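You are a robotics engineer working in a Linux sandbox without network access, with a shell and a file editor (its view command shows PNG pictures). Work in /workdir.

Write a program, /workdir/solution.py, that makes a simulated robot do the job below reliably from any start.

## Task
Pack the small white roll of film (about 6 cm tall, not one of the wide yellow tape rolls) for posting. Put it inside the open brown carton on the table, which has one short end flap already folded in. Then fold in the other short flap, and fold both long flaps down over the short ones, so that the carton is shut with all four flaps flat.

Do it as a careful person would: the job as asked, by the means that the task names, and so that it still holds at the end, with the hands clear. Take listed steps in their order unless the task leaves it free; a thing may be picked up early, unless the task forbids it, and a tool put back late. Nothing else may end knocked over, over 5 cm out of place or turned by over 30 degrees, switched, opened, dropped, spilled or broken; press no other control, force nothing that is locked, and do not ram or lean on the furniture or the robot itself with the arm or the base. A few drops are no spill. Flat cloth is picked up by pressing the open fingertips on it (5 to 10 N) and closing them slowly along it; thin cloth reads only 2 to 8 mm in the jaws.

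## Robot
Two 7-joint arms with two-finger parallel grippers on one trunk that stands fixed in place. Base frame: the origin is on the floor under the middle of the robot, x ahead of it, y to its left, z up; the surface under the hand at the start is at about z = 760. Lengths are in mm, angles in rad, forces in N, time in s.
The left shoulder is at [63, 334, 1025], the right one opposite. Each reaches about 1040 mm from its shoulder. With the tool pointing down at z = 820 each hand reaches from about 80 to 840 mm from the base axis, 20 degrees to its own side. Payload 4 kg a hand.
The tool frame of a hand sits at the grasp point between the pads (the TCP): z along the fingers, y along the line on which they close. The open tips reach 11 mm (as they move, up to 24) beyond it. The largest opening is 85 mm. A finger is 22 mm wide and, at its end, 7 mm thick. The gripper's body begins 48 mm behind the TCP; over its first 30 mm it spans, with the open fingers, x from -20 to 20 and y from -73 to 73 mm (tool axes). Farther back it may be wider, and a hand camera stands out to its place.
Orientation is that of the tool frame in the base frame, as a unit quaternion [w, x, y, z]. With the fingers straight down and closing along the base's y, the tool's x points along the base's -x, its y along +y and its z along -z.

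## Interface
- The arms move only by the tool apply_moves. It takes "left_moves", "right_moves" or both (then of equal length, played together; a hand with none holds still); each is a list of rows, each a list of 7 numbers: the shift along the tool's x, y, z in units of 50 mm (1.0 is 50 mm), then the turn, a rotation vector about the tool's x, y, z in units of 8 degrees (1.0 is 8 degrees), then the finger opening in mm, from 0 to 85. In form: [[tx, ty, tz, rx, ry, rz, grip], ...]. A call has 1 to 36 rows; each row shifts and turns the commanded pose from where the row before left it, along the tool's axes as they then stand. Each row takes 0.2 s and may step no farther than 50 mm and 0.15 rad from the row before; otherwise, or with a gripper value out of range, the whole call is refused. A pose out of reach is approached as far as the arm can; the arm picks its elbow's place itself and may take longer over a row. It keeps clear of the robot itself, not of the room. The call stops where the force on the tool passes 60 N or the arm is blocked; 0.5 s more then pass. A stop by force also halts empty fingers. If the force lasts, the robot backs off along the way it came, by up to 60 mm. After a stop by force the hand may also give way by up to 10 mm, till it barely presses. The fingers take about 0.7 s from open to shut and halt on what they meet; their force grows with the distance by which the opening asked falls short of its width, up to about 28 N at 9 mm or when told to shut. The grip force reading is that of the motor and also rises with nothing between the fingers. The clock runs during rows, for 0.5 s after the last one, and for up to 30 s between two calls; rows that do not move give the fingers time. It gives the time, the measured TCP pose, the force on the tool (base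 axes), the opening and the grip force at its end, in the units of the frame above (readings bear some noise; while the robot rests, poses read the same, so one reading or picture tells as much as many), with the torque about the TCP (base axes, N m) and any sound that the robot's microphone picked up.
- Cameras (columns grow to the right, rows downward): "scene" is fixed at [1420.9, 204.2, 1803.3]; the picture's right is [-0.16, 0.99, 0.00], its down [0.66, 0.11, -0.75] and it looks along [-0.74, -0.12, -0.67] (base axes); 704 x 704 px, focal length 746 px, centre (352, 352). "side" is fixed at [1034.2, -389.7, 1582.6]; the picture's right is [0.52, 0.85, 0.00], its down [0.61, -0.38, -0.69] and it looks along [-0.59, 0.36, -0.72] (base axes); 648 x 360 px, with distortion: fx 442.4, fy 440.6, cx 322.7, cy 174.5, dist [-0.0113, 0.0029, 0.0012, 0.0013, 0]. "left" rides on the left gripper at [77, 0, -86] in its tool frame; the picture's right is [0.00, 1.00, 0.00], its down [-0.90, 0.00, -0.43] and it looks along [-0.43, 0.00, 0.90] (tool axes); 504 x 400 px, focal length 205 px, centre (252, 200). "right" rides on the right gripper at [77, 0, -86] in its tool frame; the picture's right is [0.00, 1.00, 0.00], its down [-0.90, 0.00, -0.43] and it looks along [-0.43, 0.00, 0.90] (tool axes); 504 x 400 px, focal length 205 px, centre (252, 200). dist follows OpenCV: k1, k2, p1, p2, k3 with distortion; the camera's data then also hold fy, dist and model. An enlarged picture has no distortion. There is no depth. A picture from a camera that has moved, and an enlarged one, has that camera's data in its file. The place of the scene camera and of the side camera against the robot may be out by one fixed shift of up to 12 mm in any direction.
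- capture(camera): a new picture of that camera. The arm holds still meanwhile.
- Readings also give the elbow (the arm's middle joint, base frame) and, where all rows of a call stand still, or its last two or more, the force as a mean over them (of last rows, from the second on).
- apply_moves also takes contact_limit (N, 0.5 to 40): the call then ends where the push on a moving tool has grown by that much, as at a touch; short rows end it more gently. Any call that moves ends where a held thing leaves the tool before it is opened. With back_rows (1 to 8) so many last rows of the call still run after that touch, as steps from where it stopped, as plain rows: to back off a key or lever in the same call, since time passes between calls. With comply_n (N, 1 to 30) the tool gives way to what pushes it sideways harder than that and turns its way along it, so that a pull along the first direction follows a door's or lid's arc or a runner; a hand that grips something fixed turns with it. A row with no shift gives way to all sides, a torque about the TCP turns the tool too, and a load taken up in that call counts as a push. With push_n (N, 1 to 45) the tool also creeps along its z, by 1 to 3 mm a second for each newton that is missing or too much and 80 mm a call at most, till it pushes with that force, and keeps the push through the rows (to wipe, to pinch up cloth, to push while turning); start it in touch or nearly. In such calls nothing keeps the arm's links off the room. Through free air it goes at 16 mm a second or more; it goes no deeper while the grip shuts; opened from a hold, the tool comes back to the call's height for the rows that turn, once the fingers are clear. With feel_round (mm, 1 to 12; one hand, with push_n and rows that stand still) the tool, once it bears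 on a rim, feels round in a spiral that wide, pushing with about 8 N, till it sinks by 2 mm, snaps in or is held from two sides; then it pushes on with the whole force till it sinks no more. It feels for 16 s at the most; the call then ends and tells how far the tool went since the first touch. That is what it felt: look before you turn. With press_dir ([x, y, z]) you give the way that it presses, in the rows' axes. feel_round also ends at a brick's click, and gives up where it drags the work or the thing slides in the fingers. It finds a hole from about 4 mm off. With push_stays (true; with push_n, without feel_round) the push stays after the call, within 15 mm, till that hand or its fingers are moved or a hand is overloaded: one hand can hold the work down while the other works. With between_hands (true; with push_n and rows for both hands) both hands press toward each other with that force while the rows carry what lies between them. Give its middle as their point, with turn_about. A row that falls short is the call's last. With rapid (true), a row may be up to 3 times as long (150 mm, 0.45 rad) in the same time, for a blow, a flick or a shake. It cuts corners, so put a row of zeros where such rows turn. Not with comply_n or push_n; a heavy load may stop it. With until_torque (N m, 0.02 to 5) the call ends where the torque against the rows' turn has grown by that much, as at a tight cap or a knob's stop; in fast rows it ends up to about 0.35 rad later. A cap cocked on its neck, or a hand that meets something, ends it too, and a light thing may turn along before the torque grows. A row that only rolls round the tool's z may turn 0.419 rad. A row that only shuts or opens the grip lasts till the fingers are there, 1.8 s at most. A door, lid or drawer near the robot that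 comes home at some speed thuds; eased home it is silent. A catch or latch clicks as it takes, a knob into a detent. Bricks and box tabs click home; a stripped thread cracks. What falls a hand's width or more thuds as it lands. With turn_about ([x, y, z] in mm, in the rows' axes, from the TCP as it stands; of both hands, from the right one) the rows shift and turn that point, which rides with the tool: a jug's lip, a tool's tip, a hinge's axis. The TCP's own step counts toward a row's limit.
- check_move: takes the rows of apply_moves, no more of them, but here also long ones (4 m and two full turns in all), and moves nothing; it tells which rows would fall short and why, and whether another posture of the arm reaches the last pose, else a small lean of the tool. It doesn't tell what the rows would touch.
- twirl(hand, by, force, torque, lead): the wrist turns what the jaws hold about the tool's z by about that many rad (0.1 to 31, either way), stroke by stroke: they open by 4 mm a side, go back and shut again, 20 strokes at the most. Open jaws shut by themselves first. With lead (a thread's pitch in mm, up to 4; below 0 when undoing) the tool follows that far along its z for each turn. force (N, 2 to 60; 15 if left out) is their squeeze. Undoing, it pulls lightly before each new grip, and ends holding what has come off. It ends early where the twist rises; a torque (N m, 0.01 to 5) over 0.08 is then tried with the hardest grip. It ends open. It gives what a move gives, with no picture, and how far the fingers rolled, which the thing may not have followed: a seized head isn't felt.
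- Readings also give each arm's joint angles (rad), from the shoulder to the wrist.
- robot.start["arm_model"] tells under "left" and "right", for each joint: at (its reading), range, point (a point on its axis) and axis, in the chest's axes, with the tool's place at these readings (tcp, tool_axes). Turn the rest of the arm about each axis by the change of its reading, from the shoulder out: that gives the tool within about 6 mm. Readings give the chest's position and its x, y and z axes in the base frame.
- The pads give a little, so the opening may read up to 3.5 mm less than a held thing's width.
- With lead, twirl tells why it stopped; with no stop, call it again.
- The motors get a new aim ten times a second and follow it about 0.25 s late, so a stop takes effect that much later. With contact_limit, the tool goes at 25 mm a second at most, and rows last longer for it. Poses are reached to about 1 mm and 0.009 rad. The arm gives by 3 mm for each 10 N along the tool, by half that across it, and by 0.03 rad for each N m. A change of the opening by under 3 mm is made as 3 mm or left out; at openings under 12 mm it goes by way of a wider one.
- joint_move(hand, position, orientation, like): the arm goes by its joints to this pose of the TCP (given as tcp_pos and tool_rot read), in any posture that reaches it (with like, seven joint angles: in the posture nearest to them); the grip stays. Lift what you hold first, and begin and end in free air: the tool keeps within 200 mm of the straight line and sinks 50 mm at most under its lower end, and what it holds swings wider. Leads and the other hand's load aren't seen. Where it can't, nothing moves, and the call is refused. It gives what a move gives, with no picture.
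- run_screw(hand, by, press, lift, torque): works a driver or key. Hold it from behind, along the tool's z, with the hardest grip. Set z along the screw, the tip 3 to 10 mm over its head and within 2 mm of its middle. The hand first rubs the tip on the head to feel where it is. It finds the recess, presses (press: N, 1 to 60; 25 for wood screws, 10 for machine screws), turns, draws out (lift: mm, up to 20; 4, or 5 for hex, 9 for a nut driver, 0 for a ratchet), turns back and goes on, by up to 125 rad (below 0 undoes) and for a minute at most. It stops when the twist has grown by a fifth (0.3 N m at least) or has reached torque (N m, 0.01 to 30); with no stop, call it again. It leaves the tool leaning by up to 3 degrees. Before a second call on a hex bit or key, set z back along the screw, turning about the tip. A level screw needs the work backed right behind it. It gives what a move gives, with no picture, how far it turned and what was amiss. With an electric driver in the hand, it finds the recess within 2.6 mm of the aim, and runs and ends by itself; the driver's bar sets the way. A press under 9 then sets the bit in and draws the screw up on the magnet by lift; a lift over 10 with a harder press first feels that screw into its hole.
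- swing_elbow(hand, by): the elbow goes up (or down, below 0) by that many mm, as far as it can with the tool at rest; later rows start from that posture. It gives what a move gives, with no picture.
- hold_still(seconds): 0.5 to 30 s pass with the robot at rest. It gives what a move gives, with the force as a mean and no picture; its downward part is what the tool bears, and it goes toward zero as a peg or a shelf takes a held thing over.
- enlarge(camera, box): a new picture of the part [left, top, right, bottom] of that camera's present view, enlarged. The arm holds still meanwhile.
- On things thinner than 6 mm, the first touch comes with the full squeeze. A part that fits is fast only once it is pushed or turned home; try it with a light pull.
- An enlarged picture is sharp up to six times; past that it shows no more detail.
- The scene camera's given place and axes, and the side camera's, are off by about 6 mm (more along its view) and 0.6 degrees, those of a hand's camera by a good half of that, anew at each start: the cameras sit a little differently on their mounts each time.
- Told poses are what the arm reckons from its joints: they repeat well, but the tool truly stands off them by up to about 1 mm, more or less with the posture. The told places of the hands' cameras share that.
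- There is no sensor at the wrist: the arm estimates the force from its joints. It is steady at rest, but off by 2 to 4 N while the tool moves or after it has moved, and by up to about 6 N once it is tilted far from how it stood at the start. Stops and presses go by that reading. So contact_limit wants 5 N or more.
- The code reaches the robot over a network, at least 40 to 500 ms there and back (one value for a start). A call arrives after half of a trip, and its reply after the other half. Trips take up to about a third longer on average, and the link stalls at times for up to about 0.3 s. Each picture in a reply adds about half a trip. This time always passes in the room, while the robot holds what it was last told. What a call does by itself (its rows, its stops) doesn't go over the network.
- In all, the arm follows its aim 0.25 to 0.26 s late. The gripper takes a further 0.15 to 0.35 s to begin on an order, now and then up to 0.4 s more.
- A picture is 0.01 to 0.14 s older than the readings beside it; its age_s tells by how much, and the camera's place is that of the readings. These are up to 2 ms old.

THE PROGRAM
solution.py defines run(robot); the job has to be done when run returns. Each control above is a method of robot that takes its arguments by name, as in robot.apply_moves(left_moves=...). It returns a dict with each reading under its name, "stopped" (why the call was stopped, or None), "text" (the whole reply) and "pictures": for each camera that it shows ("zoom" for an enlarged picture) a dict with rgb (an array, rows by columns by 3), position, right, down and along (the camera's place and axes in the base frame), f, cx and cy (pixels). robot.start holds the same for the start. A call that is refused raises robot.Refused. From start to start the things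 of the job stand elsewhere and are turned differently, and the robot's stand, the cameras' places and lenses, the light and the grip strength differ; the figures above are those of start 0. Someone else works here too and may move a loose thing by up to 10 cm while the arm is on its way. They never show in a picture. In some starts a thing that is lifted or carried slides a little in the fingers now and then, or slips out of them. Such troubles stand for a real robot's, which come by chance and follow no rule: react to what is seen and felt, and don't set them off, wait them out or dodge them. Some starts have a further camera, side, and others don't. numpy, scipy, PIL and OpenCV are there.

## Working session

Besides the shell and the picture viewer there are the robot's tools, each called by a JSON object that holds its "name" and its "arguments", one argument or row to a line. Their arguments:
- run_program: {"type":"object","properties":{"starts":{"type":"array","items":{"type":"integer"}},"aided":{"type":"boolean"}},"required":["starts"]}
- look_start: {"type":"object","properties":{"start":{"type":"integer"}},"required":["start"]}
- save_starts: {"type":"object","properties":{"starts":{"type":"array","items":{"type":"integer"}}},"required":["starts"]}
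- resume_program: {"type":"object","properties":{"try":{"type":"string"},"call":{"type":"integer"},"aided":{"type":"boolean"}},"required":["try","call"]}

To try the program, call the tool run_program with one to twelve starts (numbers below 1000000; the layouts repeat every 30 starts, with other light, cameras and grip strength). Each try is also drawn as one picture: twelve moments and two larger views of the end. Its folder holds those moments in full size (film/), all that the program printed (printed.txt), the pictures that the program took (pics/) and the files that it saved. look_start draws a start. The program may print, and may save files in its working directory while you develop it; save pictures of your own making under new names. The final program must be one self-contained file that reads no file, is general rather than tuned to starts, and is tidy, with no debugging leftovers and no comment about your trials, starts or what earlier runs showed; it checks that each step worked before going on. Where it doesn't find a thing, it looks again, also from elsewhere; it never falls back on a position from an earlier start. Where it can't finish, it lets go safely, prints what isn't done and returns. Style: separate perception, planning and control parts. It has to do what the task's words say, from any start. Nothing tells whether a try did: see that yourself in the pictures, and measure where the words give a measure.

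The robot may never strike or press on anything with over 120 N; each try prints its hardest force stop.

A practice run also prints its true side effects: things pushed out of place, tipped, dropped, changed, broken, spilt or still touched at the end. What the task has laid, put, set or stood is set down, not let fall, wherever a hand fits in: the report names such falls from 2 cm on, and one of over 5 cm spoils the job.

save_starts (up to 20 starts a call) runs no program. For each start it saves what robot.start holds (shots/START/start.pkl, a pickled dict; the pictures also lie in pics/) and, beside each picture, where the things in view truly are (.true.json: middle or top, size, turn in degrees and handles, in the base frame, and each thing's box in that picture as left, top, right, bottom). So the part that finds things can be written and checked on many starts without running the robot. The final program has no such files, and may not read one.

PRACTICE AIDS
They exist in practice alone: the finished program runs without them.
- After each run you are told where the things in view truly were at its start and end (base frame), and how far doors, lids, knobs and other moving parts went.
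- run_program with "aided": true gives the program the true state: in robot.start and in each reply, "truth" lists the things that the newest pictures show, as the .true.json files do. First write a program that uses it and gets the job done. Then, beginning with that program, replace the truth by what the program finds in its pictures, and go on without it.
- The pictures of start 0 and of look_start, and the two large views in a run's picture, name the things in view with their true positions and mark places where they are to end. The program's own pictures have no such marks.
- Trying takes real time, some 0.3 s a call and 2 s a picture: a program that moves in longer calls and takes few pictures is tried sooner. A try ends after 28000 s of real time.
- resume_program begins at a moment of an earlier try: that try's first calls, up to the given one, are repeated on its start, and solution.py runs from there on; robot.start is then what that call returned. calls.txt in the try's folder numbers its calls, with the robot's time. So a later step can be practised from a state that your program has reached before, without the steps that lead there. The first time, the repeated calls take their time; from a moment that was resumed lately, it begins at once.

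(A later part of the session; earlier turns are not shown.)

{"name": "run_program", "arguments": {
  "starts": [7,61,62,64,65,68,69,72,73,75,76,78],
  "aided": true
}}

```text
start 7: the program ran to its end; ended at 333 s after 148 calls; force stops 0; side effects: none; picture: runs/011_start7/film.png
truly, at the start (base frame, mm): white film roll middle [878.0, 215.0, 792.0], turned -90.0 degrees; mailer carton middle [715.0, -527.0, 796.0], turned -52.0 degrees; mailer carton left flap middle [617.0, -401.0, 893.0], turned to 7.0 degrees (shut -90.0, open 60.0); mailer carton front flap middle [614.0, -606.0, 897.0], turned to 6.0 degrees (shut -90.0, open 60.0); mailer carton back flap middle [814.0, -449.0, 898.0], turned to 4.0 degrees (shut -90.0, open 60.0)
truly, at the end (base frame, mm): white film roll middle [662.0, -464.0, 797.0], turned 174.0 degrees; mailer carton middle [716.0, -527.0, 796.0], turned -52.0 degrees; mailer carton left flap middle [660.0, -456.0, 832.0], turned to -90.0 degrees (shut -90.0, open 60.0); mailer carton front flap middle [667.0, -565.0, 837.0], turned to -90.0 degrees (shut -90.0, open 60.0); mailer carton back flap middle [764.0, -490.0, 837.0], turned to -90.0 degrees (shut -90.0, open 60.0)
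truly, parts that move: mailer carton left flap turns from -90 (shut) to 60 (open) degrees: 7 at the start, -90 to 7 on the way, -90 at the end; mailer carton front flap turns from -90 (shut) to 60 (open) degrees: 6 at the start, -90 to 6.1 on the way, -90 at the end; mailer carton back flap turns from -90 (shut) to 60 (open) degrees: 4 at the start, -90 to 4 on the way, -90 at the end; mailer carton right flap turns from -90 (shut) to 60 (open) degrees: -90 at the start, -90 to -90 on the way, -90 at the end; stapler arm turns from 0 (shut) to 9 (open) degrees: -0 at the start, -0 to -0 on the way, -0 at the end; parcel scale tare button slides from 0 (shut) to 2 (open) mm: -0 at the start, -0 to -0 on the way, -0 at the end
The roll is packed and the carton is shut.

start 61: the program ran to its end; ended at 315 s after 124 calls; force stops 0; side effects: none; picture: runs/011_start61/film.png
truly, at the start (base frame, mm): white film roll middle [778.0, 315.0, 792.0], turned -90.0 degrees; mailer carton middle [646.0, -229.0, 796.0], turned 13.0 degrees; mailer carton left flap middle [491.0, -266.0, 893.0], turned to 7.0 degrees (shut -90.0, open 60.0); mailer carton front flap middle [675.0, -354.0, 897.0], turned to 6.0 degrees (shut -90.0, open 60.0); mailer carton back flap middle [617.0, -106.0, 898.0], turned to 4.0 degrees (shut -90.0, open 60.0); dispatch pad middle [470.0, 30.0, 764.0], turned -94.0 degrees; shipping label middle [605.0, 15.0, 761.0], its own corners [[564.0, -48.0, 761.0], [640.0, -52.0, 761.0], [646.0, 78.0, 761.0], [570.0, 82.0, 761.0]], 100% lying open; mat grip pack middle [563.0, 201.0, 776.0], turned -93.0 degrees; mat grip pack middle [559.0, 201.0, 768.0], turned -93.0 degrees; black divider board middle [572.0, 297.0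, 835.0], turned -112.0 degrees; mailer carton right flap middle [735.0, -208.0, 832.0], turned to -90.0 degrees (shut -90.0, open 60.0); mat grip pack middle [561.0, 246.0, 776.0], turned -93.0 degrees; amber parcel tape middle [418.0, 229.0, 782.0], turned -90.0 degrees; mat grip pack middle [569.0, 245.0, 768.0], turned -93.0 degrees; black grip box middle [597.0, 267.0, 797.0], turned -93.0 degrees; orange crayon marker middle [659.0, 256.0, 774.0], turned 177.0 degrees
truly, at the end (base frame, mm): white film roll middle [588.0, -244.0, 797.0], turned -156.0 degrees; mailer carton middle [646.0, -229.0, 796.0], turned 13.0 degrees; mailer carton left flap middle [558.0, -250.0, 832.0], turned to -90.0 degrees (shut -90.0, open 60.0); mailer carton front flap middle [660.0, -289.0, 837.0], turned to -90.0 degrees (shut -90.0, open 60.0); mailer carton back flap middle [632.0, -169.0, 837.0], turned to -90.0 degrees (shut -90.0, open 60.0)
truly, parts that move: mailer carton left flap turns from -90 (shut) to 60 (open) degrees: 7 at the start, -90 to 7 on the way, -90 at the end; mailer carton front flap turns from -90 (shut) to 60 (open) degrees: 6 at the start, -90 to 6.1 on the way, -90 at the end; mailer carton back flap turns from -90 (shut) to 60 (open) degrees: 4 at the start, -90 to 4 on the way, -90 at the end; mailer carton right flap turns from -90 (shut) to 60 (open) degrees: -90 at the start, -90 to -90 on the way, -90 at the end; stapler arm turns from 0 (shut) to 9 (open) degrees: -0 at the start, -0 to -0 on the way, -0 at the end
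The roll is packed and the carton is shut.

start 62: the program ran to its end; ended at 307 s after 123 calls; force stops 0; side effects: none; picture: runs/011_start62/film.png
truly, at the start (base frame, mm): white film roll middle [778.0, 315.0, 792.0], turned -90.0 degrees; mailer carton middle [517.0, -249.0, 796.0], turned 139.0 degrees; mailer carton left flap middle [638.0, -353.0, 893.0], turned to 7.0 degrees (shut -90.0, open 60.0); mailer carton front flap middle [601.0, -152.0, 897.0], turned to 6.0 degrees (shut -90.0, open 60.0); mailer carton back flap middle [434.0, -345.0, 898.0], turned to 4.0 degrees (shut -90.0, open 60.0); mailer carton right flap middle [448.0, -190.0, 832.0], turned to -90.0 degrees (shut -90.0, open 60.0); dispatch pad middle [470.0, 30.0, 764.0], turned -94.0 degrees; shipping label middle [605.0, 15.0, 761.0], its own corners [[564.0, -48.0, 761.0], [640.0, -52.0, 761.0], [646.0, 78.0, 761.0], [570.0, 82.0, 761.0]], 100% lying open
truly, at the end (base frame, mm): white film roll middle [544.0, -275.0, 797.0], turned 174.0 degrees; mailer carton middle [517.0, -249.0, 796.0], turned 139.0 degrees; mailer carton left flap middle [586.0, -309.0, 832.0], turned to -90.0 degrees (shut -90.0, open 60.0); mailer carton front flap middle [557.0, -203.0, 837.0], turned to -90.0 degrees (shut -90.0, open 60.0); mailer carton back flap middle [477.0, -296.0, 837.0], turned to -90.0 degrees (shut -90.0, open 60.0)
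truly, parts that move: mailer carton left flap turns from -90 (shut) to 60 (open) degrees: 7 at the start, -90 to 7 on the way, -90 at the end; mailer carton front flap turns from -90 (shut) to 60 (open) degrees: 6 at the start, -90 to 6.1 on the way, -90 at the end; mailer carton back flap turns from -90 (shut) to 60 (open) degrees: 4 at the start, -90 to 4 on the way, -90 at the end; mailer carton right flap turns from -90 (shut) to 60 (open) degrees: -90 at the start, -90 to -90 on the way, -90 at the end; stapler arm turns from 0 (shut) to 9 (open) degrees: -0 at the start, -0 to -0 on the way, -0 at the end
The roll is packed and the carton is shut.

start 64: the program ran to its end; ended at 275 s after 123 calls; force stops 0; side effects: none; picture: runs/011_start64/film.png
truly, at the start (base frame, mm): white film roll middle [778.0, 315.0, 792.0], turned -90.0 degrees; mailer carton middle [483.0, -303.0, 796.0], turned -114.0 degrees; mailer carton left flap middle [548.0, -158.0, 893.0], turned to 7.0 degrees (shut -90.0, open 60.0); mailer carton front flap middle [366.0, -250.0, 897.0], turned to 6.0 degrees (shut -90.0, open 60.0); mailer carton back flap middle [598.0, -355.0, 898.0], turned to 4.0 degrees (shut -90.0, open 60.0); mailer carton right flap middle [446.0, -386.0, 832.0], turned to -90.0 degrees (shut -90.0, open 60.0); dispatch pad middle [470.0, 30.0, 764.0], turned -94.0 degrees; amber parcel tape middle [418.0, 229.0, 782.0], turned -90.0 degrees; shipping label middle [605.0, 15.0, 761.0], its own corners [[564.0, -48.0, 761.0], [640.0, -52.0, 761.0], [646.0, 78.0, 761.0], [570.0, 82.0, 761.0]], 100% lying open; black divider board middle [572.0, 297.0, 835.0], turned -111.0 degrees; mat grip pack middle [563.0, 201.0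, 776.0], turned -93.0 degrees
truly, at the end (base frame, mm): white film roll middle [483.0, -236.0, 797.0], turned -136.0 degrees; mailer carton middle [483.0, -303.0, 796.0], turned -114.0 degrees; mailer carton left flap middle [520.0, -220.0, 832.0], turned to -90.0 degrees (shut -90.0, open 60.0); mailer carton front flap middle [427.0, -278.0, 837.0], turned to -90.0 degrees (shut -90.0, open 60.0); mailer carton back flap middle [539.0, -328.0, 837.0], turned to -90.0 degrees (shut -90.0, open 60.0); mailer carton right flap middle [446.0, -386.0, 832.0], turned to -90.0 degrees (shut -90.0, open 60.0)
truly, parts that move: mailer carton left flap turns from -90 (shut) to 60 (open) degrees: 7 at the start, -90 to 7 on the way, -90 at the end; mailer carton front flap turns from -90 (shut) to 60 (open) degrees: 6 at the start, -90 to 6.1 on the way, -90 at the end; mailer carton back flap turns from -90 (shut) to 60 (open) degrees: 4 at the start, -90 to 4 on the way, -90 at the end; mailer carton right flap turns from -90 (shut) to 60 (open) degrees: -90 at the start, -90 to -90 on the way, -90 at the end; stapler arm turns from 0 (shut) to 9 (open) degrees: -0 at the start, -0 to -0 on the way, -0 at the end
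The roll is packed and the carton is shut.

start 65: the program ran to its end; ended at 288 s after 123 calls; force stops 0; side effects: none; picture: runs/011_start65/film.png
truly, at the start (base frame, mm): white film roll middle [828.0, 265.0, 792.0], turned -90.0 degrees; mailer carton middle [586.0, -319.0, 796.0], turned 72.0 degrees; mailer carton left flap middle [536.0, -471.0, 893.0], turned to 7.0 degrees (shut -90.0, open 60.0); mailer carton front flap middle [708.0, -359.0, 897.0], turned to 6.0 degrees (shut -90.0, open 60.0); mailer carton back flap middle [466.0, -280.0, 898.0], turned to 4.0 degrees (shut -90.0, open 60.0); dispatch pad middle [520.0, -20.0, 764.0], turned -94.0 degrees; amber parcel tape middle [468.0, 179.0, 782.0], turned -90.0 degrees; mailer carton right flap middle [614.0, -233.0, 832.0], turned to -90.0 degrees (shut -90.0, open 60.0); black divider board middle [622.0, 247.0, 835.0], turned -111.0 degrees; mat grip pack middle [613.0, 151.0, 776.0], turned -93.0 degrees; shipping label middle [655.0, -35.0, 761.0], its own corners [[614.0, -98.0, 761.0], [690.0, -102.0, 761.0], [696.0, 28.0, 761.0], [620.0, 32.0, 761.0]], 100% lying open; mat grip pack middle [611.0, 196.0, 776.0], turned -93.0 degrees
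truly, at the end (base frame, mm): white film roll middle [567.0, -378.0, 797.0], turned -59.0 degrees; mailer carton middle [586.0, -319.0, 796.0], turned 72.0 degrees; mailer carton left flap middle [558.0, -405.0, 832.0], turned to -90.0 degrees (shut -90.0, open 60.0); mailer carton front flap middle [645.0, -338.0, 837.0], turned to -90.0 degrees (shut -90.0, open 60.0); mailer carton back flap middle [528.0, -300.0, 837.0], turned to -90.0 degrees (shut -90.0, open 60.0)
truly, parts that move: mailer carton left flap turns from -90 (shut) to 60 (open) degrees: 7 at the start, -90 to 7 on the way, -90 at the end; mailer carton front flap turns from -90 (shut) to 60 (open) degrees: 6 at the start, -90 to 6.1 on the way, -90 at the end; mailer carton back flap turns from -90 (shut) to 60 (open) degrees: 4 at the start, -90 to 4 on the way, -90 at the end; mailer carton right flap turns from -90 (shut) to 60 (open) degrees: -90 at the start, -90 to -90 on the way, -90 at the end; stapler arm turns from 0 (shut) to 9 (open) degrees: -0 at the start, -0 to -0 on the way, -0 at the end; parcel scale tare button slides from 0 (shut) to 2 (open) mm: -0 at the start, -0 to -0 on the way, -0 at the end
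The roll is packed and the carton is shut.

start 68: the program ran to its end; ended at 270 s after 123 calls; force stops 0; side effects: none; picture: runs/011_start68/film.png
truly, at the start (base frame, mm): white film roll middle [828.0, 315.0, 792.0], turned -90.0 degrees; mailer carton middle [595.0, -491.0, 796.0], turned -20.0 degrees; mailer carton left flap middle [445.0, -436.0, 893.0], turned to 7.0 degrees (shut -90.0, open 60.0); mailer carton front flap middle [550.0, -611.0, 897.0], turned to 6.0 degrees (shut -90.0, open 60.0); mailer carton back flap middle [639.0, -373.0, 898.0], turned to 4.0 degrees (shut -90.0, open 60.0); black divider board middle [622.0, 297.0, 835.0], turned -112.0 degrees; yellow parcel tape middle [486.0, 334.0, 784.0], turned -90.0 degrees; white ballpoint pen middle [533.0, 391.0, 766.0], turned -93.0 degrees; mat grip pack middle [620.0, 334.0, 776.0], turned -93.0 degrees; mat grip pack middle [621.0, 290.0, 776.0], turned -93.0 degrees; white ballpoint pen middle [683.0, 372.0, 766.0], turned -91.0 degrees; black grip box middle [647.0, 267.0, 797.0], turned -93.0 degrees; amber parcel tape middle [468.0, 229.0, 782.0], turned -90.0 degrees; mat grip pack middle [611.0, 246.0, 776.0], turned -93.0 degrees; mat grip pack middle [619.0, 245.0, 768.0], turned -93.0 degrees; mailer carton right flap middle [680.0, -523.0, 832.0], turned to -90.0 degrees (shut -90.0, open 60.0)
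truly, at the end (base frame, mm): white film roll middle [539.0, -477.0, 797.0], turned -172.0 degrees; mailer carton middle [595.0, -491.0, 796.0], turned -20.0 degrees; mailer carton left flap middle [510.0, -459.0, 832.0], turned to -90.0 degrees (shut -90.0, open 60.0); mailer carton front flap middle [574.0, -549.0, 837.0], turned to -90.0 degrees (shut -90.0, open 60.0); mailer carton back flap middle [617.0, -434.0, 837.0], turned to -90.0 degrees (shut -90.0, open 60.0)
truly, parts that move: mailer carton left flap turns from -90 (shut) to 60 (open) degrees: 7 at the start, -90 to 7 on the way, -90 at the end; mailer carton front flap turns from -90 (shut) to 60 (open) degrees: 6 at the start, -90 to 6.1 on the way, -90 at the end; mailer carton back flap turns from -90 (shut) to 60 (open) degrees: 4 at the start, -90 to 4 on the way, -90 at the end; mailer carton right flap turns from -90 (shut) to 60 (open) degrees: -90 at the start, -90 to -90 on the way, -90 at the end; stapler arm turns from 0 (shut) to 9 (open) degrees: -0 at the start, -0 to -0 on the way, -0 at the end
The roll is packed and the carton is shut.

start 69: the program ran to its end; ended at 382 s after 151 calls; force stops 0; side effects: none; picture: runs/011_start69/film.png
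truly, at the start (base frame, mm): white film roll middle [778.0, 315.0, 792.0], turned -90.0 degrees; mailer carton middle [536.0, -285.0, 796.0], turned -157.0 degrees; mailer carton left flap middle [683.0, -224.0, 893.0], turned to 7.0 degrees (shut -90.0, open 60.0); mailer carton front flap middle [487.0, -167.0, 897.0], turned to 6.0 degrees (shut -90.0, open 60.0); mailer carton back flap middle [585.0, -402.0, 898.0], turned to 4.0 degrees (shut -90.0, open 60.0); mailer carton right flap middle [452.0, -320.0, 832.0], turned to -90.0 degrees (shut -90.0, open 60.0); dispatch pad middle [470.0, 30.0, 764.0], turned -94.0 degrees; shipping label middle [605.0, 15.0, 761.0], its own corners [[564.0, -48.0, 761.0], [640.0, -52.0, 761.0], [646.0, 78.0, 761.0], [570.0, 82.0, 761.0]], 100% lying open; amber parcel tape middle [418.0, 229.0, 782.0], turned -90.0 degrees; mat grip pack middle [563.0, 201.0, 776.0], turned -93.0 degrees; black divider board middle [572.0, 297.0, 835.0], turned -111.0 degrees; mat grip pack middle [561.0, 246.0, 776.0], turned -93.0 degrees; mat grip pack middle [569.0, 245.0, 768.0], turned -93.0 degrees
truly, at the end (base frame, mm): white film roll middle [575.0, -293.0, 797.0], turned -135.0 degrees; mailer carton middle [536.0, -285.0, 796.0], turned -157.0 degrees; mailer carton left flap middle [620.0, -250.0, 832.0], turned to -90.0 degrees (shut -90.0, open 60.0); mailer carton front flap middle [513.0, -228.0, 837.0], turned to -90.0 degrees (shut -90.0, open 60.0); mailer carton back flap middle [560.0, -342.0, 837.0], turned to -90.0 degrees (shut -90.0, open 60.0)
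truly, parts that move: mailer carton left flap turns from -90 (shut) to 60 (open) degrees: 7 at the start, -90 to 7 on the way, -90 at the end; mailer carton front flap turns from -90 (shut) to 60 (open) degrees: 6 at the start, -90 to 6.1 on the way, -90 at the end; mailer carton back flap turns from -90 (shut) to 60 (open) degrees: 4 at the start, -90 to 4 on the way, -90 at the end; mailer carton right flap turns from -90 (shut) to 60 (open) degrees: -90 at the start, -90 to -90 on the way, -90 at the end; stapler arm turns from 0 (shut) to 9 (open) degrees: -0 at the start, -0 to -0 on the way, -0 at the end
The roll is packed and the carton is shut.

start 72: the program ran to its end; ended at 295 s after 123 calls; force stops 0; side effects: none; picture: runs/011_start72/film.png
truly, at the start (base frame, mm): white film roll middle [846.0, 243.0, 792.0], turned -176.0 degrees; mailer carton middle [582.0, -485.0, 796.0], turned -78.0 degrees; mailer carton left flap middle [549.0, -329.0, 893.0], turned to 7.0 degrees (shut -90.0, open 60.0); mailer carton front flap middle [456.0, -512.0, 897.0], turned to 6.0 degrees (shut -90.0, open 60.0); mailer carton back flap middle [705.0, -459.0, 898.0], turned to 4.0 degrees (shut -90.0, open 60.0); white ballpoint pen middle [533.0, 341.0, 766.0], turned -93.0 degrees; black divider board middle [622.0, 247.0, 835.0], turned -112.0 degrees; yellow parcel tape middle [486.0, 284.0, 784.0], turned -90.0 degrees; mat grip pack middle [620.0, 284.0, 776.0], turned -93.0 degrees; white ballpoint pen middle [683.0, 322.0, 766.0], turned -91.0 degrees; mat grip pack middle [621.0, 240.0, 776.0], turned -93.0 degrees; black grip box middle [647.0, 217.0, 797.0], turned -93.0 degrees; amber parcel tape middle [468.0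, 179.0, 782.0], turned -90.0 degrees; mat grip pack middle [611.0, 196.0, 776.0], turned -93.0 degrees; mat grip pack middle [619.0, 195.0, 768.0], turned -93.0 degrees; grey doormat middle [719.0, 656.0, 775.0], its own corners [[334.0, 951.0, 730.0], [330.0, 433.0, 731.0], [1113.0, 376.0, 778.0], [1129.0, 861.0, 778.0]], 100% lying open
truly, at the end (base frame, mm): white film roll middle [569.0, -430.0, 797.0], turned 77.0 degrees; mailer carton middle [582.0, -485.0, 796.0], turned -78.0 degrees; mailer carton left flap middle [563.0, -396.0, 832.0], turned to -90.0 degrees (shut -90.0, open 60.0); mailer carton front flap middle [522.0, -498.0, 837.0], turned to -90.0 degrees (shut -90.0, open 60.0); mailer carton back flap middle [642.0, -472.0, 837.0], turned to -90.0 degrees (shut -90.0, open 60.0)
truly, parts that move: mailer carton left flap turns from -90 (shut) to 60 (open) degrees: 7 at the start, -90 to 7 on the way, -90 at the end; mailer carton front flap turns from -90 (shut) to 60 (open) degrees: 6 at the start, -90 to 6.1 on the way, -90 at the end; mailer carton back flap turns from -90 (shut) to 60 (open) degrees: 4 at the start, -90 to 4 on the way, -90 at the end; mailer carton right flap turns from -90 (shut) to 60 (open) degrees: -90 at the start, -90 to -90 on the way, -90 at the end; stapler arm turns from 0 (shut) to 9 (open) degrees: -0 at the start, -0 to -0 on the way, -0 at the end; parcel scale tare button slides from 0 (shut) to 2 (open) mm: -0 at the start, -0 to -0 on the way, -0 at the end
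The roll is packed and the carton is shut.

start 73: the program ran to its end; ended at 407 s after 178 calls; force stops 0; side effects: none; picture: runs/011_start73/film.png
truly, at the start (base frame, mm): white film roll middle [678.0, 415.0, 792.0], turned -90.0 degrees; mailer carton middle [512.0, -316.0, 796.0], turned 53.0 degrees; mailer carton left flap middle [417.0, -444.0, 893.0], turned to 7.0 degrees (shut -90.0, open 60.0); mailer carton front flap middle [615.0, -393.0, 897.0], turned to 6.0 degrees (shut -90.0, open 60.0); mailer carton back flap middle [411.0, -241.0, 898.0], turned to 4.0 degrees (shut -90.0, open 60.0); black divider board middle [472.0, 397.0, 835.0], turned -112.0 degrees; mat grip pack middle [470.0, 434.0, 776.0], turned -93.0 degrees; black grip box middle [497.0, 367.0, 797.0], turned -93.0 degrees; mat grip pack middle [471.0, 390.0, 776.0], turned -93.0 degrees; white ballpoint pen middle [533.0, 472.0, 766.0], turned -91.0 degrees; small white box middle [627.0, 443.0, 774.0], turned -94.0 degrees; orange crayon marker middle [559.0, 356.0, 774.0], turned 177.0 degrees; mat grip pack middle [461.0, 346.0, 776.0], turned -93.0 degrees; mat grip pack middle [469.0, 345.0, 768.0], turned -93.0 degrees; white ballpoint pen middle [383.0, 491.0, 766.0], turned -93.0 degrees; mat grip pack middle [463.0, 301.0, 776.0], turned -93.0 degrees
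truly, at the end (base frame, mm): white film roll middle [480.0, -365.0, 797.0], turned -139.0 degrees; mailer carton middle [512.0, -316.0, 796.0], turned 53.0 degrees; mailer carton left flap middle [458.0, -389.0, 832.0], turned to -90.0 degrees (shut -90.0, open 60.0); mailer carton front flap middle [562.0, -353.0, 837.0], turned to -90.0 degrees (shut -90.0, open 60.0); mailer carton back flap middle [463.0, -279.0, 837.0], turned to -90.0 degrees (shut -90.0, open 60.0); yellow parcel tape middle [336.0, 434.0, 784.0], turned -90.0 degrees; white ballpoint pen middle [383.0, 491.0, 766.0], turned -93.0 degrees; black divider board middle [472.0, 397.0, 835.0], turned -112.0 degrees
truly, parts that move: mailer carton left flap turns from -90 (shut) to 60 (open) degrees: 7 at the start, -90 to 7 on the way, -90 at the end; mailer carton front flap turns from -90 (shut) to 60 (open) degrees: 6 at the start, -90 to 6.1 on the way, -90 at the end; mailer carton back flap turns from -90 (shut) to 60 (open) degrees: 4 at the start, -90 to 4 on the way, -90 at the end; mailer carton right flap turns from -90 (shut) to 60 (open) degrees: -90 at the start, -90 to -90 on the way, -90 at the end; stapler arm turns from 0 (shut) to 9 (open) degrees: -0 at the start, -0 to -0 on the way, -0 at the end
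The roll is packed and the carton is shut.

start 75: the program ran to its end; ended at 295 s after 123 calls; force stops 0; side effects: none; picture: runs/011_start75/film.png
truly, at the start (base frame, mm): white film roll middle [778.0, 215.0, 792.0], turned -90.0 degrees; mailer carton middle [541.0, -548.0, 796.0], turned 42.0 degrees; mailer carton left flap middle [423.0, -655.0, 893.0], turned to 7.0 degrees (shut -90.0, open 60.0); mailer carton front flap middle [627.0, -643.0, 897.0], turned to 6.0 degrees (shut -90.0, open 60.0); mailer carton back flap middle [456.0, -455.0, 898.0], turned to 4.0 degrees (shut -90.0, open 60.0); mailer carton right flap middle [608.0, -487.0, 832.0], turned to -90.0 degrees (shut -90.0, open 60.0); dispatch pad middle [470.0, -70.0, 764.0], turned -94.0 degrees; amber parcel tape middle [418.0, 129.0, 782.0], turned -90.0 degrees
truly, at the end (base frame, mm): white film roll middle [497.0, -589.0, 797.0], turned -84.0 degrees; mailer carton middle [541.0, -548.0, 796.0], turned 42.0 degrees; mailer carton left flap middle [474.0, -609.0, 832.0], turned to -90.0 degrees (shut -90.0, open 60.0); mailer carton front flap middle [582.0, -594.0, 837.0], turned to -90.0 degrees (shut -90.0, open 60.0); mailer carton back flap middle [500.0, -503.0, 837.0], turned to -90.0 degrees (shut -90.0, open 60.0)
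truly, parts that move: mailer carton left flap turns from -90 (shut) to 60 (open) degrees: 7 at the start, -90 to 7 on the way, -90 at the end; mailer carton front flap turns from -90 (shut) to 60 (open) degrees: 6 at the start, -90 to 6.1 on the way, -90 at the end; mailer carton back flap turns from -90 (shut) to 60 (open) degrees: 4 at the start, -90 to 4 on the way, -90 at the end; mailer carton right flap turns from -90 (shut) to 60 (open) degrees: -90 at the start, -90 to -90 on the way, -90 at the end; stapler arm turns from 0 (shut) to 9 (open) degrees: -0 at the start, -0 to -0 on the way, -0 at the end; parcel scale tare button slides from 0 (shut) to 2 (open) mm: -0 at the start, -0 to -0 on the way, -0 at the end
The roll is packed and the carton is shut.

start 76: the program ran to its end; ended at 343 s after 173 calls; force stops 0; side effects: none; picture: runs/011_start76/film.png
truly, at the start (base frame, mm): white film roll middle [688.0, 394.0, 792.0], turned 90.0 degrees; mailer carton middle [538.0, -339.0, 796.0], turned -82.0 degrees; mailer carton left flap middle [514.0, -181.0, 893.0], turned to 7.0 degrees (shut -90.0, open 60.0); mailer carton front flap middle [411.0, -358.0, 897.0], turned to 6.0 degrees (shut -90.0, open 60.0); mailer carton back flap middle [663.0, -320.0, 898.0], turned to 4.0 degrees (shut -90.0, open 60.0); mailer carton right flap middle [551.0, -429.0, 832.0], turned to -90.0 degrees (shut -90.0, open 60.0); shipping label middle [505.0, 115.0, 761.0], its own corners [[464.0, 52.0, 761.0], [540.0, 48.0, 761.0], [546.0, 178.0, 761.0], [470.0, 182.0, 761.0]], 100% lying open; dispatch pad middle [370.0, 130.0, 764.0], turned -94.0 degrees; used dark mailer middle [751.0, 190.0, 765.0], its own corners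 [[585.0, 90.0, 763.0], [910.0, 50.0, 760.0], [900.0, 285.0, 769.0], [610.0, 360.0, 761.0]], 100% lying open
truly, at the end (base frame, mm): white film roll middle [530.0, -277.0, 797.0], turned -43.0 degrees; mailer carton middle [538.0, -339.0, 796.0], turned -82.0 degrees; mailer carton left flap middle [525.0, -249.0, 832.0], turned to -90.0 degrees (shut -90.0, open 60.0); mailer carton front flap middle [477.0, -348.0, 837.0], turned to -90.0 degrees (shut -90.0, open 60.0); mailer carton back flap middle [599.0, -330.0, 837.0], turned to -90.0 degrees (shut -90.0, open 60.0); yellow parcel tape middle [336.0, 434.0, 784.0], turned -90.0 degrees; white ballpoint pen middle [382.0, 491.0, 766.0], turned -93.0 degrees; black divider board middle [472.0, 397.0, 835.0], turned -111.0 degrees
truly, parts that move: mailer carton left flap turns from -90 (shut) to 60 (open) degrees: 7 at the start, -90 to 7 on the way, -90 at the end; mailer carton front flap turns from -90 (shut) to 60 (open) degrees: 6 at the start, -90 to 6.1 on the way, -90 at the end; mailer carton back flap turns from -90 (shut) to 60 (open) degrees: 4 at the start, -90 to 4 on the way, -90 at the end; mailer carton right flap turns from -90 (shut) to 60 (open) degrees: -90 at the start, -90 to -90 on the way, -90 at the end; stapler arm turns from 0 (shut) to 9 (open) degrees: -0 at the start, -0 to -0 on the way, -0 at the end; parcel scale tare button slides from 0 (shut) to 2 (open) mm: -0 at the start, -0 to -0 on the way, -0 at the end
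The roll is packed and the carton is shut.

start 78: the program ran to its end; ended at 288 s after 123 calls; force stops 0; side effects: none; picture: runs/011_start78/film.png
truly, at the start (base frame, mm): white film roll middle [778.0, 215.0, 792.0], turned -90.0 degrees; mailer carton middle [550.0, -377.0, 796.0], turned 39.0 degrees; mailer carton left flap middle [426.0, -478.0, 893.0], turned to 7.0 degrees (shut -90.0, open 60.0); mailer carton front flap middle [631.0, -476.0, 897.0], turned to 6.0 degrees (shut -90.0, open 60.0); mailer carton back flap middle [470.0, -279.0, 898.0], turned to 4.0 degrees (shut -90.0, open 60.0); dispatch pad middle [470.0, -70.0, 764.0], turned -94.0 degrees; amber parcel tape middle [418.0, 129.0, 782.0], turned -90.0 degrees; mailer carton right flap middle [621.0, -319.0, 832.0], turned to -90.0 degrees (shut -90.0, open 60.0); mat grip pack middle [563.0, 101.0, 776.0], turned -93.0 degrees; shipping label middle [605.0, -85.0, 761.0], its own corners [[564.0, -148.0, 761.0], [640.0, -152.0, 761.0], [646.0, -22.0, 761.0], [570.0, -18.0, 761.0]], 100% lying open; black divider board middle [572.0, 197.0, 835.0], turned -111.0 degrees
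truly, at the end (base frame, mm): white film roll middle [510.0, -422.0, 797.0], turned -122.0 degrees; mailer carton middle [550.0, -377.0, 796.0], turned 39.0 degrees; mailer carton left flap middle [480.0, -434.0, 832.0], turned to -90.0 degrees (shut -90.0, open 60.0); mailer carton front flap middle [589.0, -425.0, 837.0], turned to -90.0 degrees (shut -90.0, open 60.0); mailer carton back flap middle [511.0, -329.0, 837.0], turned to -90.0 degrees (shut -90.0, open 60.0)
truly, parts that move: mailer carton left flap turns from -90 (shut) to 60 (open) degrees: 7 at the start, -90 to 7 on the way, -90 at the end; mailer carton front flap turns from -90 (shut) to 60 (open) degrees: 6 at the start, -90 to 6.1 on the way, -90 at the end; mailer carton back flap turns from -90 (shut) to 60 (open) degrees: 4 at the start, -90 to 4 on the way, -90 at the end; mailer carton right flap turns from -90 (shut) to 60 (open) degrees: -90 at the start, -90 to -90 on the way, -90 at the end
The roll is packed and the carton is shut.
```

```bash
cd /workdir/runs; for s in 69 73 76; do echo == $s; sed 's/^      /  /; s/apply //; s/ F \[[^]]*\]//' 011_start$s/log.txt | grep -E '^(inspect|choose|take|deliver|set_down|carton_moved -> T|put_back|track|fold|find_roll)|left the|stopp' | cut -c1-220; done; grep -l "carton_moved -> True" 011*/log.txt
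```

```text
== 69
inspect -> [0.80, Roll[775.  316.9 795.1]S] (1.9s)
find_roll -> Roll[775.  316.9 795.1]S (15.7s)
choose_grasp -> [left, Pose[775. 317. 807.]lean16, [475.  25. 760.]] (0.6s)
track_roll -> Roll[775.  316.9 795.1]S (0.1s)
track_roll -> Roll[775.4 317.1 793.9]S (0.2s)
track_roll -> Roll[776.3 317.1 793.9]S (0.2s)
take -> Roll[775.4 317.1 792. ]S (0.5s)
  33 100.3 left [475.7, 25.5, 813.6] w 58.1 42.8 ([477.0, 24.0, 799.0], 0) stopped in row 18 (left hand): the force on the tool changed by as muc 
  34 102.0 left [476.0, 25.3, 813.5] w 58.1 43.2 ([478.0, 24.0, 799.0], 0) stopped in row 4 (left hand): the force on the tool changed by as much 
set_down -> True (0.0s)
deliver -> True (0.0s)
inspect -> [0.72, Roll[476.3  28.5 801.9]S] (3.4s)
find_roll -> Roll[476.3  28.5 801.9]S (3.4s)
choose_grasp -> [right, Pose[476.  28. 807.]lean0, None] (0.3s)
track_roll -> Roll[477.2  23.6 801.9]S (0.2s)
track_roll -> Roll[475.9  23.  797.3]S (0.2s)
track_roll -> Roll[475.6  22.6 797.3]S (0.1s)
take -> Roll[475.9  23.  792. ]S (0.6s)
  57 147.3 right [475.5, 22.6, 896.4] w 40.1 0.1 ([477.0, 23.0, 799.0], 0) stopped in row 5 (right hand): the held thing left the tool; the comma 
deliver -> False (0.4s)
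inspect -> [0.73, Roll[476.   26.4 802.4]S] (1.8s)
find_roll -> Roll[476.   26.4 802.4]S (1.8s)
choose_grasp -> [right, Pose[476.  26. 807.]lean0, None] (0.3s)
track_roll -> Roll[476.9  21.7 802.4]S (0.1s)
track_roll -> Roll[475.9  20.8 797.6]S (0.2s)
track_roll -> Roll[475.9  20.8 797.6]S (0.1s)
take -> Roll[475.9  20.8 792. ]S (0.5s)
  88 220.4 right [573.2, -293.8, 805.0] w 57.1 43.0 ([575.0, -293.0, 797.0], 0) stopped in row 24 (right hand): the force on the tool changed by as mu 
  89 222.1 right [573.1, -293.8, 805.0] w 57.1 42.7 ([575.0, -293.0, 797.0], 0) stopped in row 4 (right hand): the force on the tool changed by as muc 
set_down -> True (0.0s)
deliver -> True (0.4s)
inspect -> [0.80, Roll[ 572.8 -294.3  795. ]S] (0.8s)
find_roll -> Roll[ 572.8 -294.3  795. ]S (0.8s)
  112 277.8 right [586.1, -260.4, 859.9] w 0.0 32.9 ([575.0, -293.0, 797.0], 0) stopped in row 8 (right hand): the force on the tool changed by as muc ['heard: thud']
  113 279.5 right [586.0, -260.4, 860.0] w 0.0 32.9 ([575.0, -293.0, 797.0], 0) stopped in row 4 (right hand): the force on the tool changed by as muc 
fold -> None (0.2s)
  127 319.2 right [541.2, -314.5, 862.6] w 0.0 32.7 ([575.0, -293.0, 797.0], 0) stopped in row 8 (right hand): the force on the tool changed by as muc 
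  128 320.9 right [541.4, -314.4, 862.6] w 0.0 32.9 ([575.0, -293.0, 797.0], 0) stopped in row 4 (right hand): the force on the tool changed by as muc 
fold -> None (0.2s)
  142 360.6 right [516.5, -257.2, 862.3] w 0.0 33.5 ([575.0, -293.0, 797.0], 0) stopped in row 8 (right hand): the force on the tool changed by as muc ['heard: thud']
  143 362.2 right [516.3, -257.2, 862.3] w 0.0 32.2 ([575.0, -293.0, 797.0], 0) stopped in row 3 (right hand): the force on the tool changed by as muc 
fold -> None (0.2s)
== 73
inspect -> [0.76, Roll[677.7 420.2 799.9]S] (2.1s)
find_roll -> Roll[677.7 420.2 799.9]S (12.2s)
choose_grasp -> [left, Pose[678. 420. 807.]lean0, [530.  -5. 760.]] (0.6s)
track_roll -> Roll[679.3 420.5 799.9]S (0.2s)
track_roll -> Roll[679.  420.6 798.6]S (0.2s)
track_roll -> Roll[679.  421.2 798.6]S (0.1s)
take -> Roll[679.  420.6 792. ]S (0.6s)
  33 88.3 left [531.3, -5.4, 806.6] w 56.8 23.5 ([529.0, -4.0, 791.0], 0) stopped in row 22 (left hand): the force on the tool changed by as muc 
  34 89.9 left [531.1, -5.1, 806.6] w 56.8 22.3 ([529.0, -4.0, 791.0], 0) stopped in row 4 (left hand): the force on the tool changed by as much 
set_down -> True (0.0s)
deliver -> True (0.0s)
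inspect -> [0.71, Roll[531.2   0.8 792.5]S] (2.4s)
find_roll -> Roll[531.2   0.8 792.5]S (2.4s)
choose_grasp -> [right, Pose[531.   1. 807.]lean0, None] (0.2s)
track_roll -> Roll[531.9   0.9 792.5]S (0.1s)
track_roll -> Roll[531.9   0.9 792.5]S (0.2s)
track_roll -> Roll[532.    1.  792.5]S (0.1s)
take -> Roll[531.9   0.9 792. ]S (0.5s)
  56 130.7 right [532.3, 0.5, 927.8] w 40.0 0.0 ([529.0, -2.0, 791.0], 0) stopped in row 6 (right hand): the held thing left the tool; the comma 
deliver -> False (0.3s)
inspect -> [0.73, Roll[531.4   2.7 798.5]S] (3.4s)
find_roll -> Roll[531.4   2.7 798.5]S (3.4s)
choose_grasp -> [right, Pose[531.   3. 807.]lean0, None] (0.3s)
track_roll -> Roll[532.9   3.1 798.5]S (0.1s)
track_roll -> Roll[531.2   2.4 792.3]S (0.1s)
track_roll -> Roll[531.6   2.5 792.3]S (0.1s)
take -> Roll[531.2   2.4 792. ]S (0.4s)
  84 186.9 right [531.0, 2.7, 915.8] w 40.0 0.0 ([528.0, 0.0, 791.0], 0) stopped in row 6 (right hand): the held thing left the tool; the comma 
deliver -> False (0.2s)
inspect -> [0.71, Roll[531.2   5.1 798.7]S] (2.3s)
find_roll -> Roll[531.2   5.1 798.7]S (2.3s)
choose_grasp -> [right, Pose[531.   5. 807.]lean0, None] (0.2s)
track_roll -> Roll[532.4   5.2 798.7]S (0.1s)
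track_roll -> Roll[530.    4.3 791.3]S (0.2s)
track_roll -> Roll[529.9   4.3 791.3]S (0.1s)
take -> Roll[530.    4.3 792. ]S (0.5s)
  115 252.2 right [482.5, -361.2, 813.6] w 56.4 23.2 ([479.0, -365.0, 797.0], 0) stopped in row 21 (right hand): the force on the tool changed by as mu 
  116 253.6 right [482.5, -361.2, 813.6] w 56.4 22.6 ([479.0, -365.0, 797.0], 0) stopped in row 4 (right hand): the force on the tool changed by as muc 
set_down -> True (0.0s)
deliver -> True (0.4s)
inspect -> [0.83, Roll[ 483.8 -363.5  797.8]S] (0.5s)
find_roll -> Roll[ 483.8 -363.5  797.8]S (0.5s)
  139 306.0 right [479.2, -367.5, 857.9] w 0.0 13.3 ([479.0, -365.0, 797.0], 0) stopped in row 8 (right hand): the force on the tool changed by as muc ['heard: thud']
  140 307.5 right [479.3, -367.5, 857.9] w 0.0 13.1 ([479.0, -365.0, 797.0], 0) stopped in row 3 (right hand): the force on the tool changed by as muc 
fold -> None (0.2s)
  154 346.2 right [492.3, -297.5, 862.5] w 0.0 13.0 ([479.0, -365.0, 797.0], 0) stopped in row 9 (right hand): the force on the tool changed by as muc ['heard: thud']
  155 347.6 right [492.2, -297.4, 862.5] w 0.0 12.5 ([480.0, -365.0, 797.0], 0) stopped in row 3 (right hand): the force on the tool changed by as muc 
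fold -> None (0.2s)
  169 387.9 right [543.0, -335.5, 862.7] w 0.0 13.2 ([480.0, -365.0, 797.0], 0) stopped in row 10 (right hand): the force on the tool changed by as mu ['heard: thud']
  170 389.4 right [543.1, -335.4, 862.7] w 0.0 13.8 ([480.0, -365.0, 797.0], 0) stopped in row 4 (right hand): the force on the tool changed by as muc 
fold -> None (0.2s)
== 76
inspect -> [0.77, Roll[685.1 391.4 798.1]S] (2.0s)
find_roll -> Roll[685.1 391.4 798.1]S (13.5s)
choose_grasp -> [left, Pose[685. 391. 807.]lean0, [540. -30. 760.]] (0.6s)
track_roll -> Roll[687.1 392.  798.1]S (0.2s)
track_roll -> Roll[687.9 392.1 799.9]S (0.2s)
track_roll -> Roll[687.2 392.1 799.9]S (0.1s)
take -> Roll[687.9 392.1 792. ]S (0.6s)
  33 80.6 left [540.2, -30.3, 807.1] w 57.5 41.9 ([540.0, -31.0, 791.0], 0) stopped in row 23 (left hand): the force on the tool changed by as muc 
  34 82.0 left [540.0, -30.2, 807.1] w 57.5 41.5 ([540.0, -31.0, 791.0], 0) stopped in row 4 (left hand): the force on the tool changed by as much 
set_down -> True (0.0s)
deliver -> True (0.0s)
inspect -> [0.70, Roll[536.7 -27.3 784.1]S] (3.6s)
find_roll -> Roll[536.7 -27.3 784.1]S (3.6s)
choose_grasp -> [right, Pose[537. -27. 807.]lean0, None] (0.4s)
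track_roll -> Roll[535.  -28.8 784.1]S (0.1s)
track_roll -> Roll[535.  -28.8 784.9]S (0.2s)
track_roll -> Roll[535.  -29.3 784.9]S (0.1s)
take -> Roll[535.  -28.8 792. ]S (0.5s)
  56 118.9 right [534.5, -27.9, 927.8] w 40.5 0.1 ([538.0, -27.0, 791.0], 0) stopped in row 6 (right hand): the held thing left the tool; the comma 
deliver -> False (0.3s)
inspect -> [0.71, Roll[534.2 -23.7 784.7]S] (2.7s)
find_roll -> Roll[534.2 -23.7 784.7]S (2.7s)
choose_grasp -> [right, Pose[534. -24. 807.]lean0, None] (0.3s)
track_roll -> Roll[532.8 -25.9 784.7]S (0.1s)
track_roll -> Roll[533.3 -25.6 785.5]S (0.2s)
track_roll -> Roll[533.3 -25.6 785.5]S (0.2s)
take -> Roll[533.3 -25.6 792. ]S (0.6s)
  81 155.9 right [534.3, -24.1, 892.7] w 40.0 0.0 ([537.0, -25.0, 791.0], 0) stopped in row 4 (right hand): the held thing left the tool; the comma 
deliver -> False (0.4s)
inspect -> [0.70, Roll[534.  -20.9 785.7]S] (3.5s)
find_roll -> Roll[534.  -20.9 785.7]S (3.5s)
choose_grasp -> [right, Pose[534. -21. 807.]lean0, None] (0.3s)
track_roll -> Roll[533.6 -22.8 785.7]S (0.2s)
track_roll -> Roll[533.4 -23.  786.5]S (0.2s)
track_roll -> Roll[533.7 -22.6 786.5]S (0.1s)
take -> Roll[533.4 -23.  792. ]S (0.6s)
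  110 206.9 right [529.0, -273.4, 813.2] w 56.4 42.0 ([530.0, -277.0, 797.0], 0) stopped in row 21 (right hand): the force on the tool changed by as mu 
  111 208.1 right [529.2, -273.4, 813.2] w 56.4 41.7 ([530.0, -277.0, 797.0], 0) stopped in row 4 (right hand): the force on the tool changed by as muc 
set_down -> True (0.0s)
deliver -> True (0.4s)
inspect -> [0.67, Roll[ 528.8 -272.8  791.7]S] (0.8s)
find_roll -> Roll[ 528.8 -272.8  791.7]S (0.8s)
  134 256.2 right [529.1, -267.2, 857.7] w 0.0 32.0 ([530.0, -277.0, 797.0], 0) stopped in row 9 (right hand): the force on the tool changed by as muc ['heard: thud']
  135 257.4 right [529.0, -267.2, 857.7] w 0.0 31.5 ([530.0, -277.0, 797.0], 0) stopped in row 3 (right hand): the force on the tool changed by as muc 
fold -> None (0.2s)
  149 292.6 right [565.8, -325.0, 863.5] w 0.0 31.8 ([530.0, -277.0, 797.0], 0) stopped in row 9 (right hand): the force on the tool changed by as muc ['heard: thud']
  150 294.0 right [565.8, -324.9, 863.5] w 0.0 31.5 ([530.0, -277.0, 797.0], 0) stopped in row 4 (right hand): the force on the tool changed by as muc 
fold -> None (0.1s)
  164 326.4 right [502.9, -335.9, 862.6] w 0.0 31.9 ([530.0, -277.0, 797.0], 0) stopped in row 8 (right hand): the force on the tool changed by as muc ['heard: thud']
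  165 327.7 right [502.7, -335.9, 862.6] w 0.0 31.4 ([530.0, -277.0, 797.0], 0) stopped in row 4 (right hand): the force on the tool changed by as muc 
fold -> None (0.2s)
```

```bash
cd /workdir/runs; for f in 0{09,10,11}*/log.txt; do grep -H -B4 'left the tool' $f | grep -E 'apply' | sed 's/^[0-9]*_//; s/.log.txt//; s/apply //; s/      / /' | cut -c1-170; done
```

```text
start11- 55 116.2 right [648.3, -147.5, 806.5] w 58.1 44.6 F [-0.9, 0.4, -0.7] ([648.0, -147.0, 791.0], 0)  
start11- 56 119.3 right [646.5, -147.7, 1046.0] w 58.1 44.9 F [-0.8, 0.8, -3.5] ([646.0, -147.0, 1030.0], 0)  
start11: 57 121.5 right [590.7, -324.8, 1046.4] w 40.6 0.0 F [-0.2, -0.1, -1.4] ([601.0, -293.0, 800.0], 0) stopped in row 9 (right hand): the held thing left the tool; t
start11- 81 156.9 right [603.5, -294.3, 807.8] w 57.3 44.5 F [1.9, 0.5, 0.1] ([603.0, -292.0, 791.0], 0)  
start11: 82 158.4 right [603.4, -293.8, 901.8] w 40.2 0.1 F [1.3, 0.6, 0.1] ([607.0, -296.0, 791.0], 0) stopped in row 5 (right hand): the held thing left the tool; the c
start11- 106 197.2 right [607.1, -298.4, 806.9] w 57.7 44.6 F [0.8, 1.0, 0.8] ([608.0, -296.0, 791.0], 0)  
start11: 107 198.9 right [607.1, -298.3, 895.8] w 40.6 0.0 F [1.3, -0.4, -0.3] ([584.0, -300.0, 791.0], 0) stopped in row 5 (right hand): the held thing left the tool; th
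start7- 29 77.3 left [878.8, 215.1, 806.5] w 57.2 33.5 F [0.4, 0.0, 2.0] ([878.0, 215.0, 792.0], 0)  
start7: 30 79.0 left [878.4, 215.0, 904.6] w 40.3 0.1 F [-1.3, -0.6, -0.3] ([882.0, 211.0, 792.0], 0) stopped in row 5 (left hand): the held thing left the tool; the comm
start69- 56 145.3 right [476.3, 23.7, 807.0] w 58.1 43.0 F [-1.1, -2.5, -0.2] ([477.0, 25.0, 799.0], 0)  
start69: 57 147.3 right [475.5, 22.6, 896.4] w 40.1 0.1 F [0.1, -0.7, -0.6] ([477.0, 23.0, 799.0], 0) stopped in row 5 (right hand): the held thing left the tool; the com
start7- 55 130.0 right [577.3, -61.3, 807.3] w 57.7 33.5 F [3.2, 0.1, 1.0] ([573.0, -64.0, 799.0], 0)  
start7: 56 131.9 right [576.6, -61.4, 895.9] w 40.0 0.0 F [0.8, 0.4, -0.9] ([572.0, -64.0, 799.0], 0) stopped in row 5 (right hand): the held thing left the tool; the com
start73- 55 128.7 right [532.9, 0.5, 806.3] w 57.6 22.7 F [-1.7, 0.6, 1.1] ([529.0, -3.0, 791.0], 0)  
start73: 56 130.7 right [532.3, 0.5, 927.8] w 40.0 0.0 F [0.1, 0.8, 0.4] ([529.0, -2.0, 791.0], 0) stopped in row 6 (right hand): the held thing left the tool; the comma 
start73- 83 184.9 right [531.7, 3.2, 806.6] w 56.8 22.7 F [-0.6, 0.6, 1.0] ([527.0, -1.0, 791.0], 0)  
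start73: 84 186.9 right [531.0, 2.7, 915.8] w 40.0 0.0 F [-0.7, 0.5, 0.3] ([528.0, 0.0, 791.0], 0) stopped in row 6 (right hand): the held thing left the tool; the comma 
start76- 55 116.9 right [535.0, -28.3, 807.5] w 58.0 41.7 F [-0.9, 0.5, 1.5] ([538.0, -27.0, 791.0], 0)  
start76: 56 118.9 right [534.5, -27.9, 927.8] w 40.5 0.1 F [-0.8, 1.1, -0.8] ([538.0, -27.0, 791.0], 0) stopped in row 6 (right hand): the held thing left the tool; the c
start76- 80 154.3 right [533.9, -24.4, 808.5] w 56.4 41.6 F [0.1, -0.4, 0.4] ([535.0, -24.0, 791.0], 0)  
start76: 81 155.9 right [534.3, -24.1, 892.7] w 40.0 0.0 F [-0.5, 0.3, 0.3] ([537.0, -25.0, 791.0], 0) stopped in row 4 (right hand): the held thing left the tool; the co
```

```bash
cd /workdir/runs; for f in 0{09,10,11}*/log.txt; do grep -H -B1 -A1 '^take -> Roll' $f | grep -E 'apply' | head -20| sed 's/^[0-9]*_//; s/.log.txt//; s/apply //; s/      / /;s/ F \[[^]]*\]//' | cut -c1-130 | awk 'NR%2==1'; done
```

```text
start0- 25 57.0 left [676.0, 414.2, 806.1] w 57.1 28.2 ([678.0, 415.0, 792.0], 0)  
start10- 29 77.0 left [824.9, 215.6, 806.6] w 57.3 44.4 ([828.0, 215.0, 792.0], 0)  
start11- 29 68.4 left [825.3, 267.6, 806.1] w 57.7 44.2 ([828.0, 268.0, 792.0], 0)  
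start11- 81 156.9 right [603.5, -294.3, 807.8] w 57.3 44.5 ([603.0, -292.0, 791.0], 0)  
start11- 131 237.8 right [584.9, -303.0, 806.5] w 57.3 45.1 ([585.0, -300.0, 791.0], 0)  
start25- 29 74.5 left [781.0, 314.7, 806.2] w 58.0 28.8 ([778.0, 315.0, 792.0], 0)  
start26- 30 73.5 left [826.0, 265.2, 807.0] w 57.7 34.2 ([828.0, 266.0, 792.0], 0)  
start27- 30 77.0 left [846.1, 242.4, 807.6] w 57.7 43.9 ([848.0, 242.0, 792.0], 0)  
start29- 29 75.9 left [725.3, 368.7, 806.4] w 57.6 39.5 ([728.0, 369.0, 792.0], 0)  
start33- 29 73.8 left [779.2, 418.1, 807.1] w 57.6 43.8 ([778.0, 417.0, 792.0], 0)  
start36- 30 75.5 left [829.5, 215.2, 806.5] w 57.2 41.5 ([828.0, 216.0, 792.0], 0)  
start44- 29 75.6 left [824.7, 266.2, 807.5] w 57.6 37.8 ([828.0, 266.0, 792.0], 0)  
start47- 29 77.0 left [674.6, 414.5, 807.1] w 57.4 29.3 ([678.0, 415.0, 792.0], 0)  
start7- 29 77.3 left [878.8, 215.1, 806.5] w 57.2 33.5 ([878.0, 215.0, 792.0], 0)  
start7- 85 187.7 right [578.0, -63.0, 807.0] w 57.7 34.0 ([574.0, -65.0, 799.0], 0)  
start61- 29 84.9 left [775.7, 310.9, 806.2] w 58.0 36.2 ([778.0, 311.0, 792.0], 0)  
start62- 29 79.4 left [774.4, 310.5, 807.7] w 58.0 21.1 ([778.0, 311.0, 792.0], 0)  
start64- 29 71.8 left [778.3, 314.7, 807.2] w 58.0 42.8 ([778.0, 315.0, 792.0], 0)  
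start65- 29 76.8 left [830.3, 262.8, 808.0] w 57.6 38.0 ([828.0, 263.0, 792.0], 0)  
start68- 29 73.8 left [826.5, 316.3, 806.8] w 58.1 38.1 ([828.0, 316.0, 792.0], 0)  
start69- 29 87.3 left [776.0, 317.5, 806.4] w 58.1 42.3 ([778.0, 317.0, 792.0], 0)  
start69- 83 203.9 right [476.3, 21.1, 807.0] w 58.1 42.7 ([477.0, 22.0, 799.0], 0)  
start7- 29 77.6 left [879.2, 215.2, 807.3] w 57.2 33.8 ([878.0, 216.0, 792.0], 0)  
start7- 80 171.4 right [577.2, -61.0, 808.5] w 56.4 33.9 ([572.0, -64.0, 799.0], 0)  
start72- 29 81.4 left [847.1, 244.3, 805.8] w 58.0 32.1 ([846.0, 245.0, 792.0], 0)  
start73- 29 75.1 left [679.8, 420.9, 807.3] w 57.2 23.3 ([678.0, 421.0, 792.0], 0)  
start73- 83 184.9 right [531.7, 3.2, 806.6] w 56.8 22.7 ([527.0, -1.0, 791.0], 0)  
start75- 29 79.9 left [783.7, 217.3, 806.9] w 57.7 32.2 ([780.0, 219.0, 792.0], 0)  
start76- 29 68.3 left [687.7, 392.3, 807.7] w 57.5 41.5 ([688.0, 392.0, 792.0], 0)  
start76- 80 154.3 right [533.9, -24.4, 808.5] w 56.4 41.6 ([535.0, -24.0, 791.0], 0)  
start78- 29 75.0 left [776.3, 215.7, 807.2] w 57.2 33.6 ([778.0, 215.0, 792.0], 0)  
```

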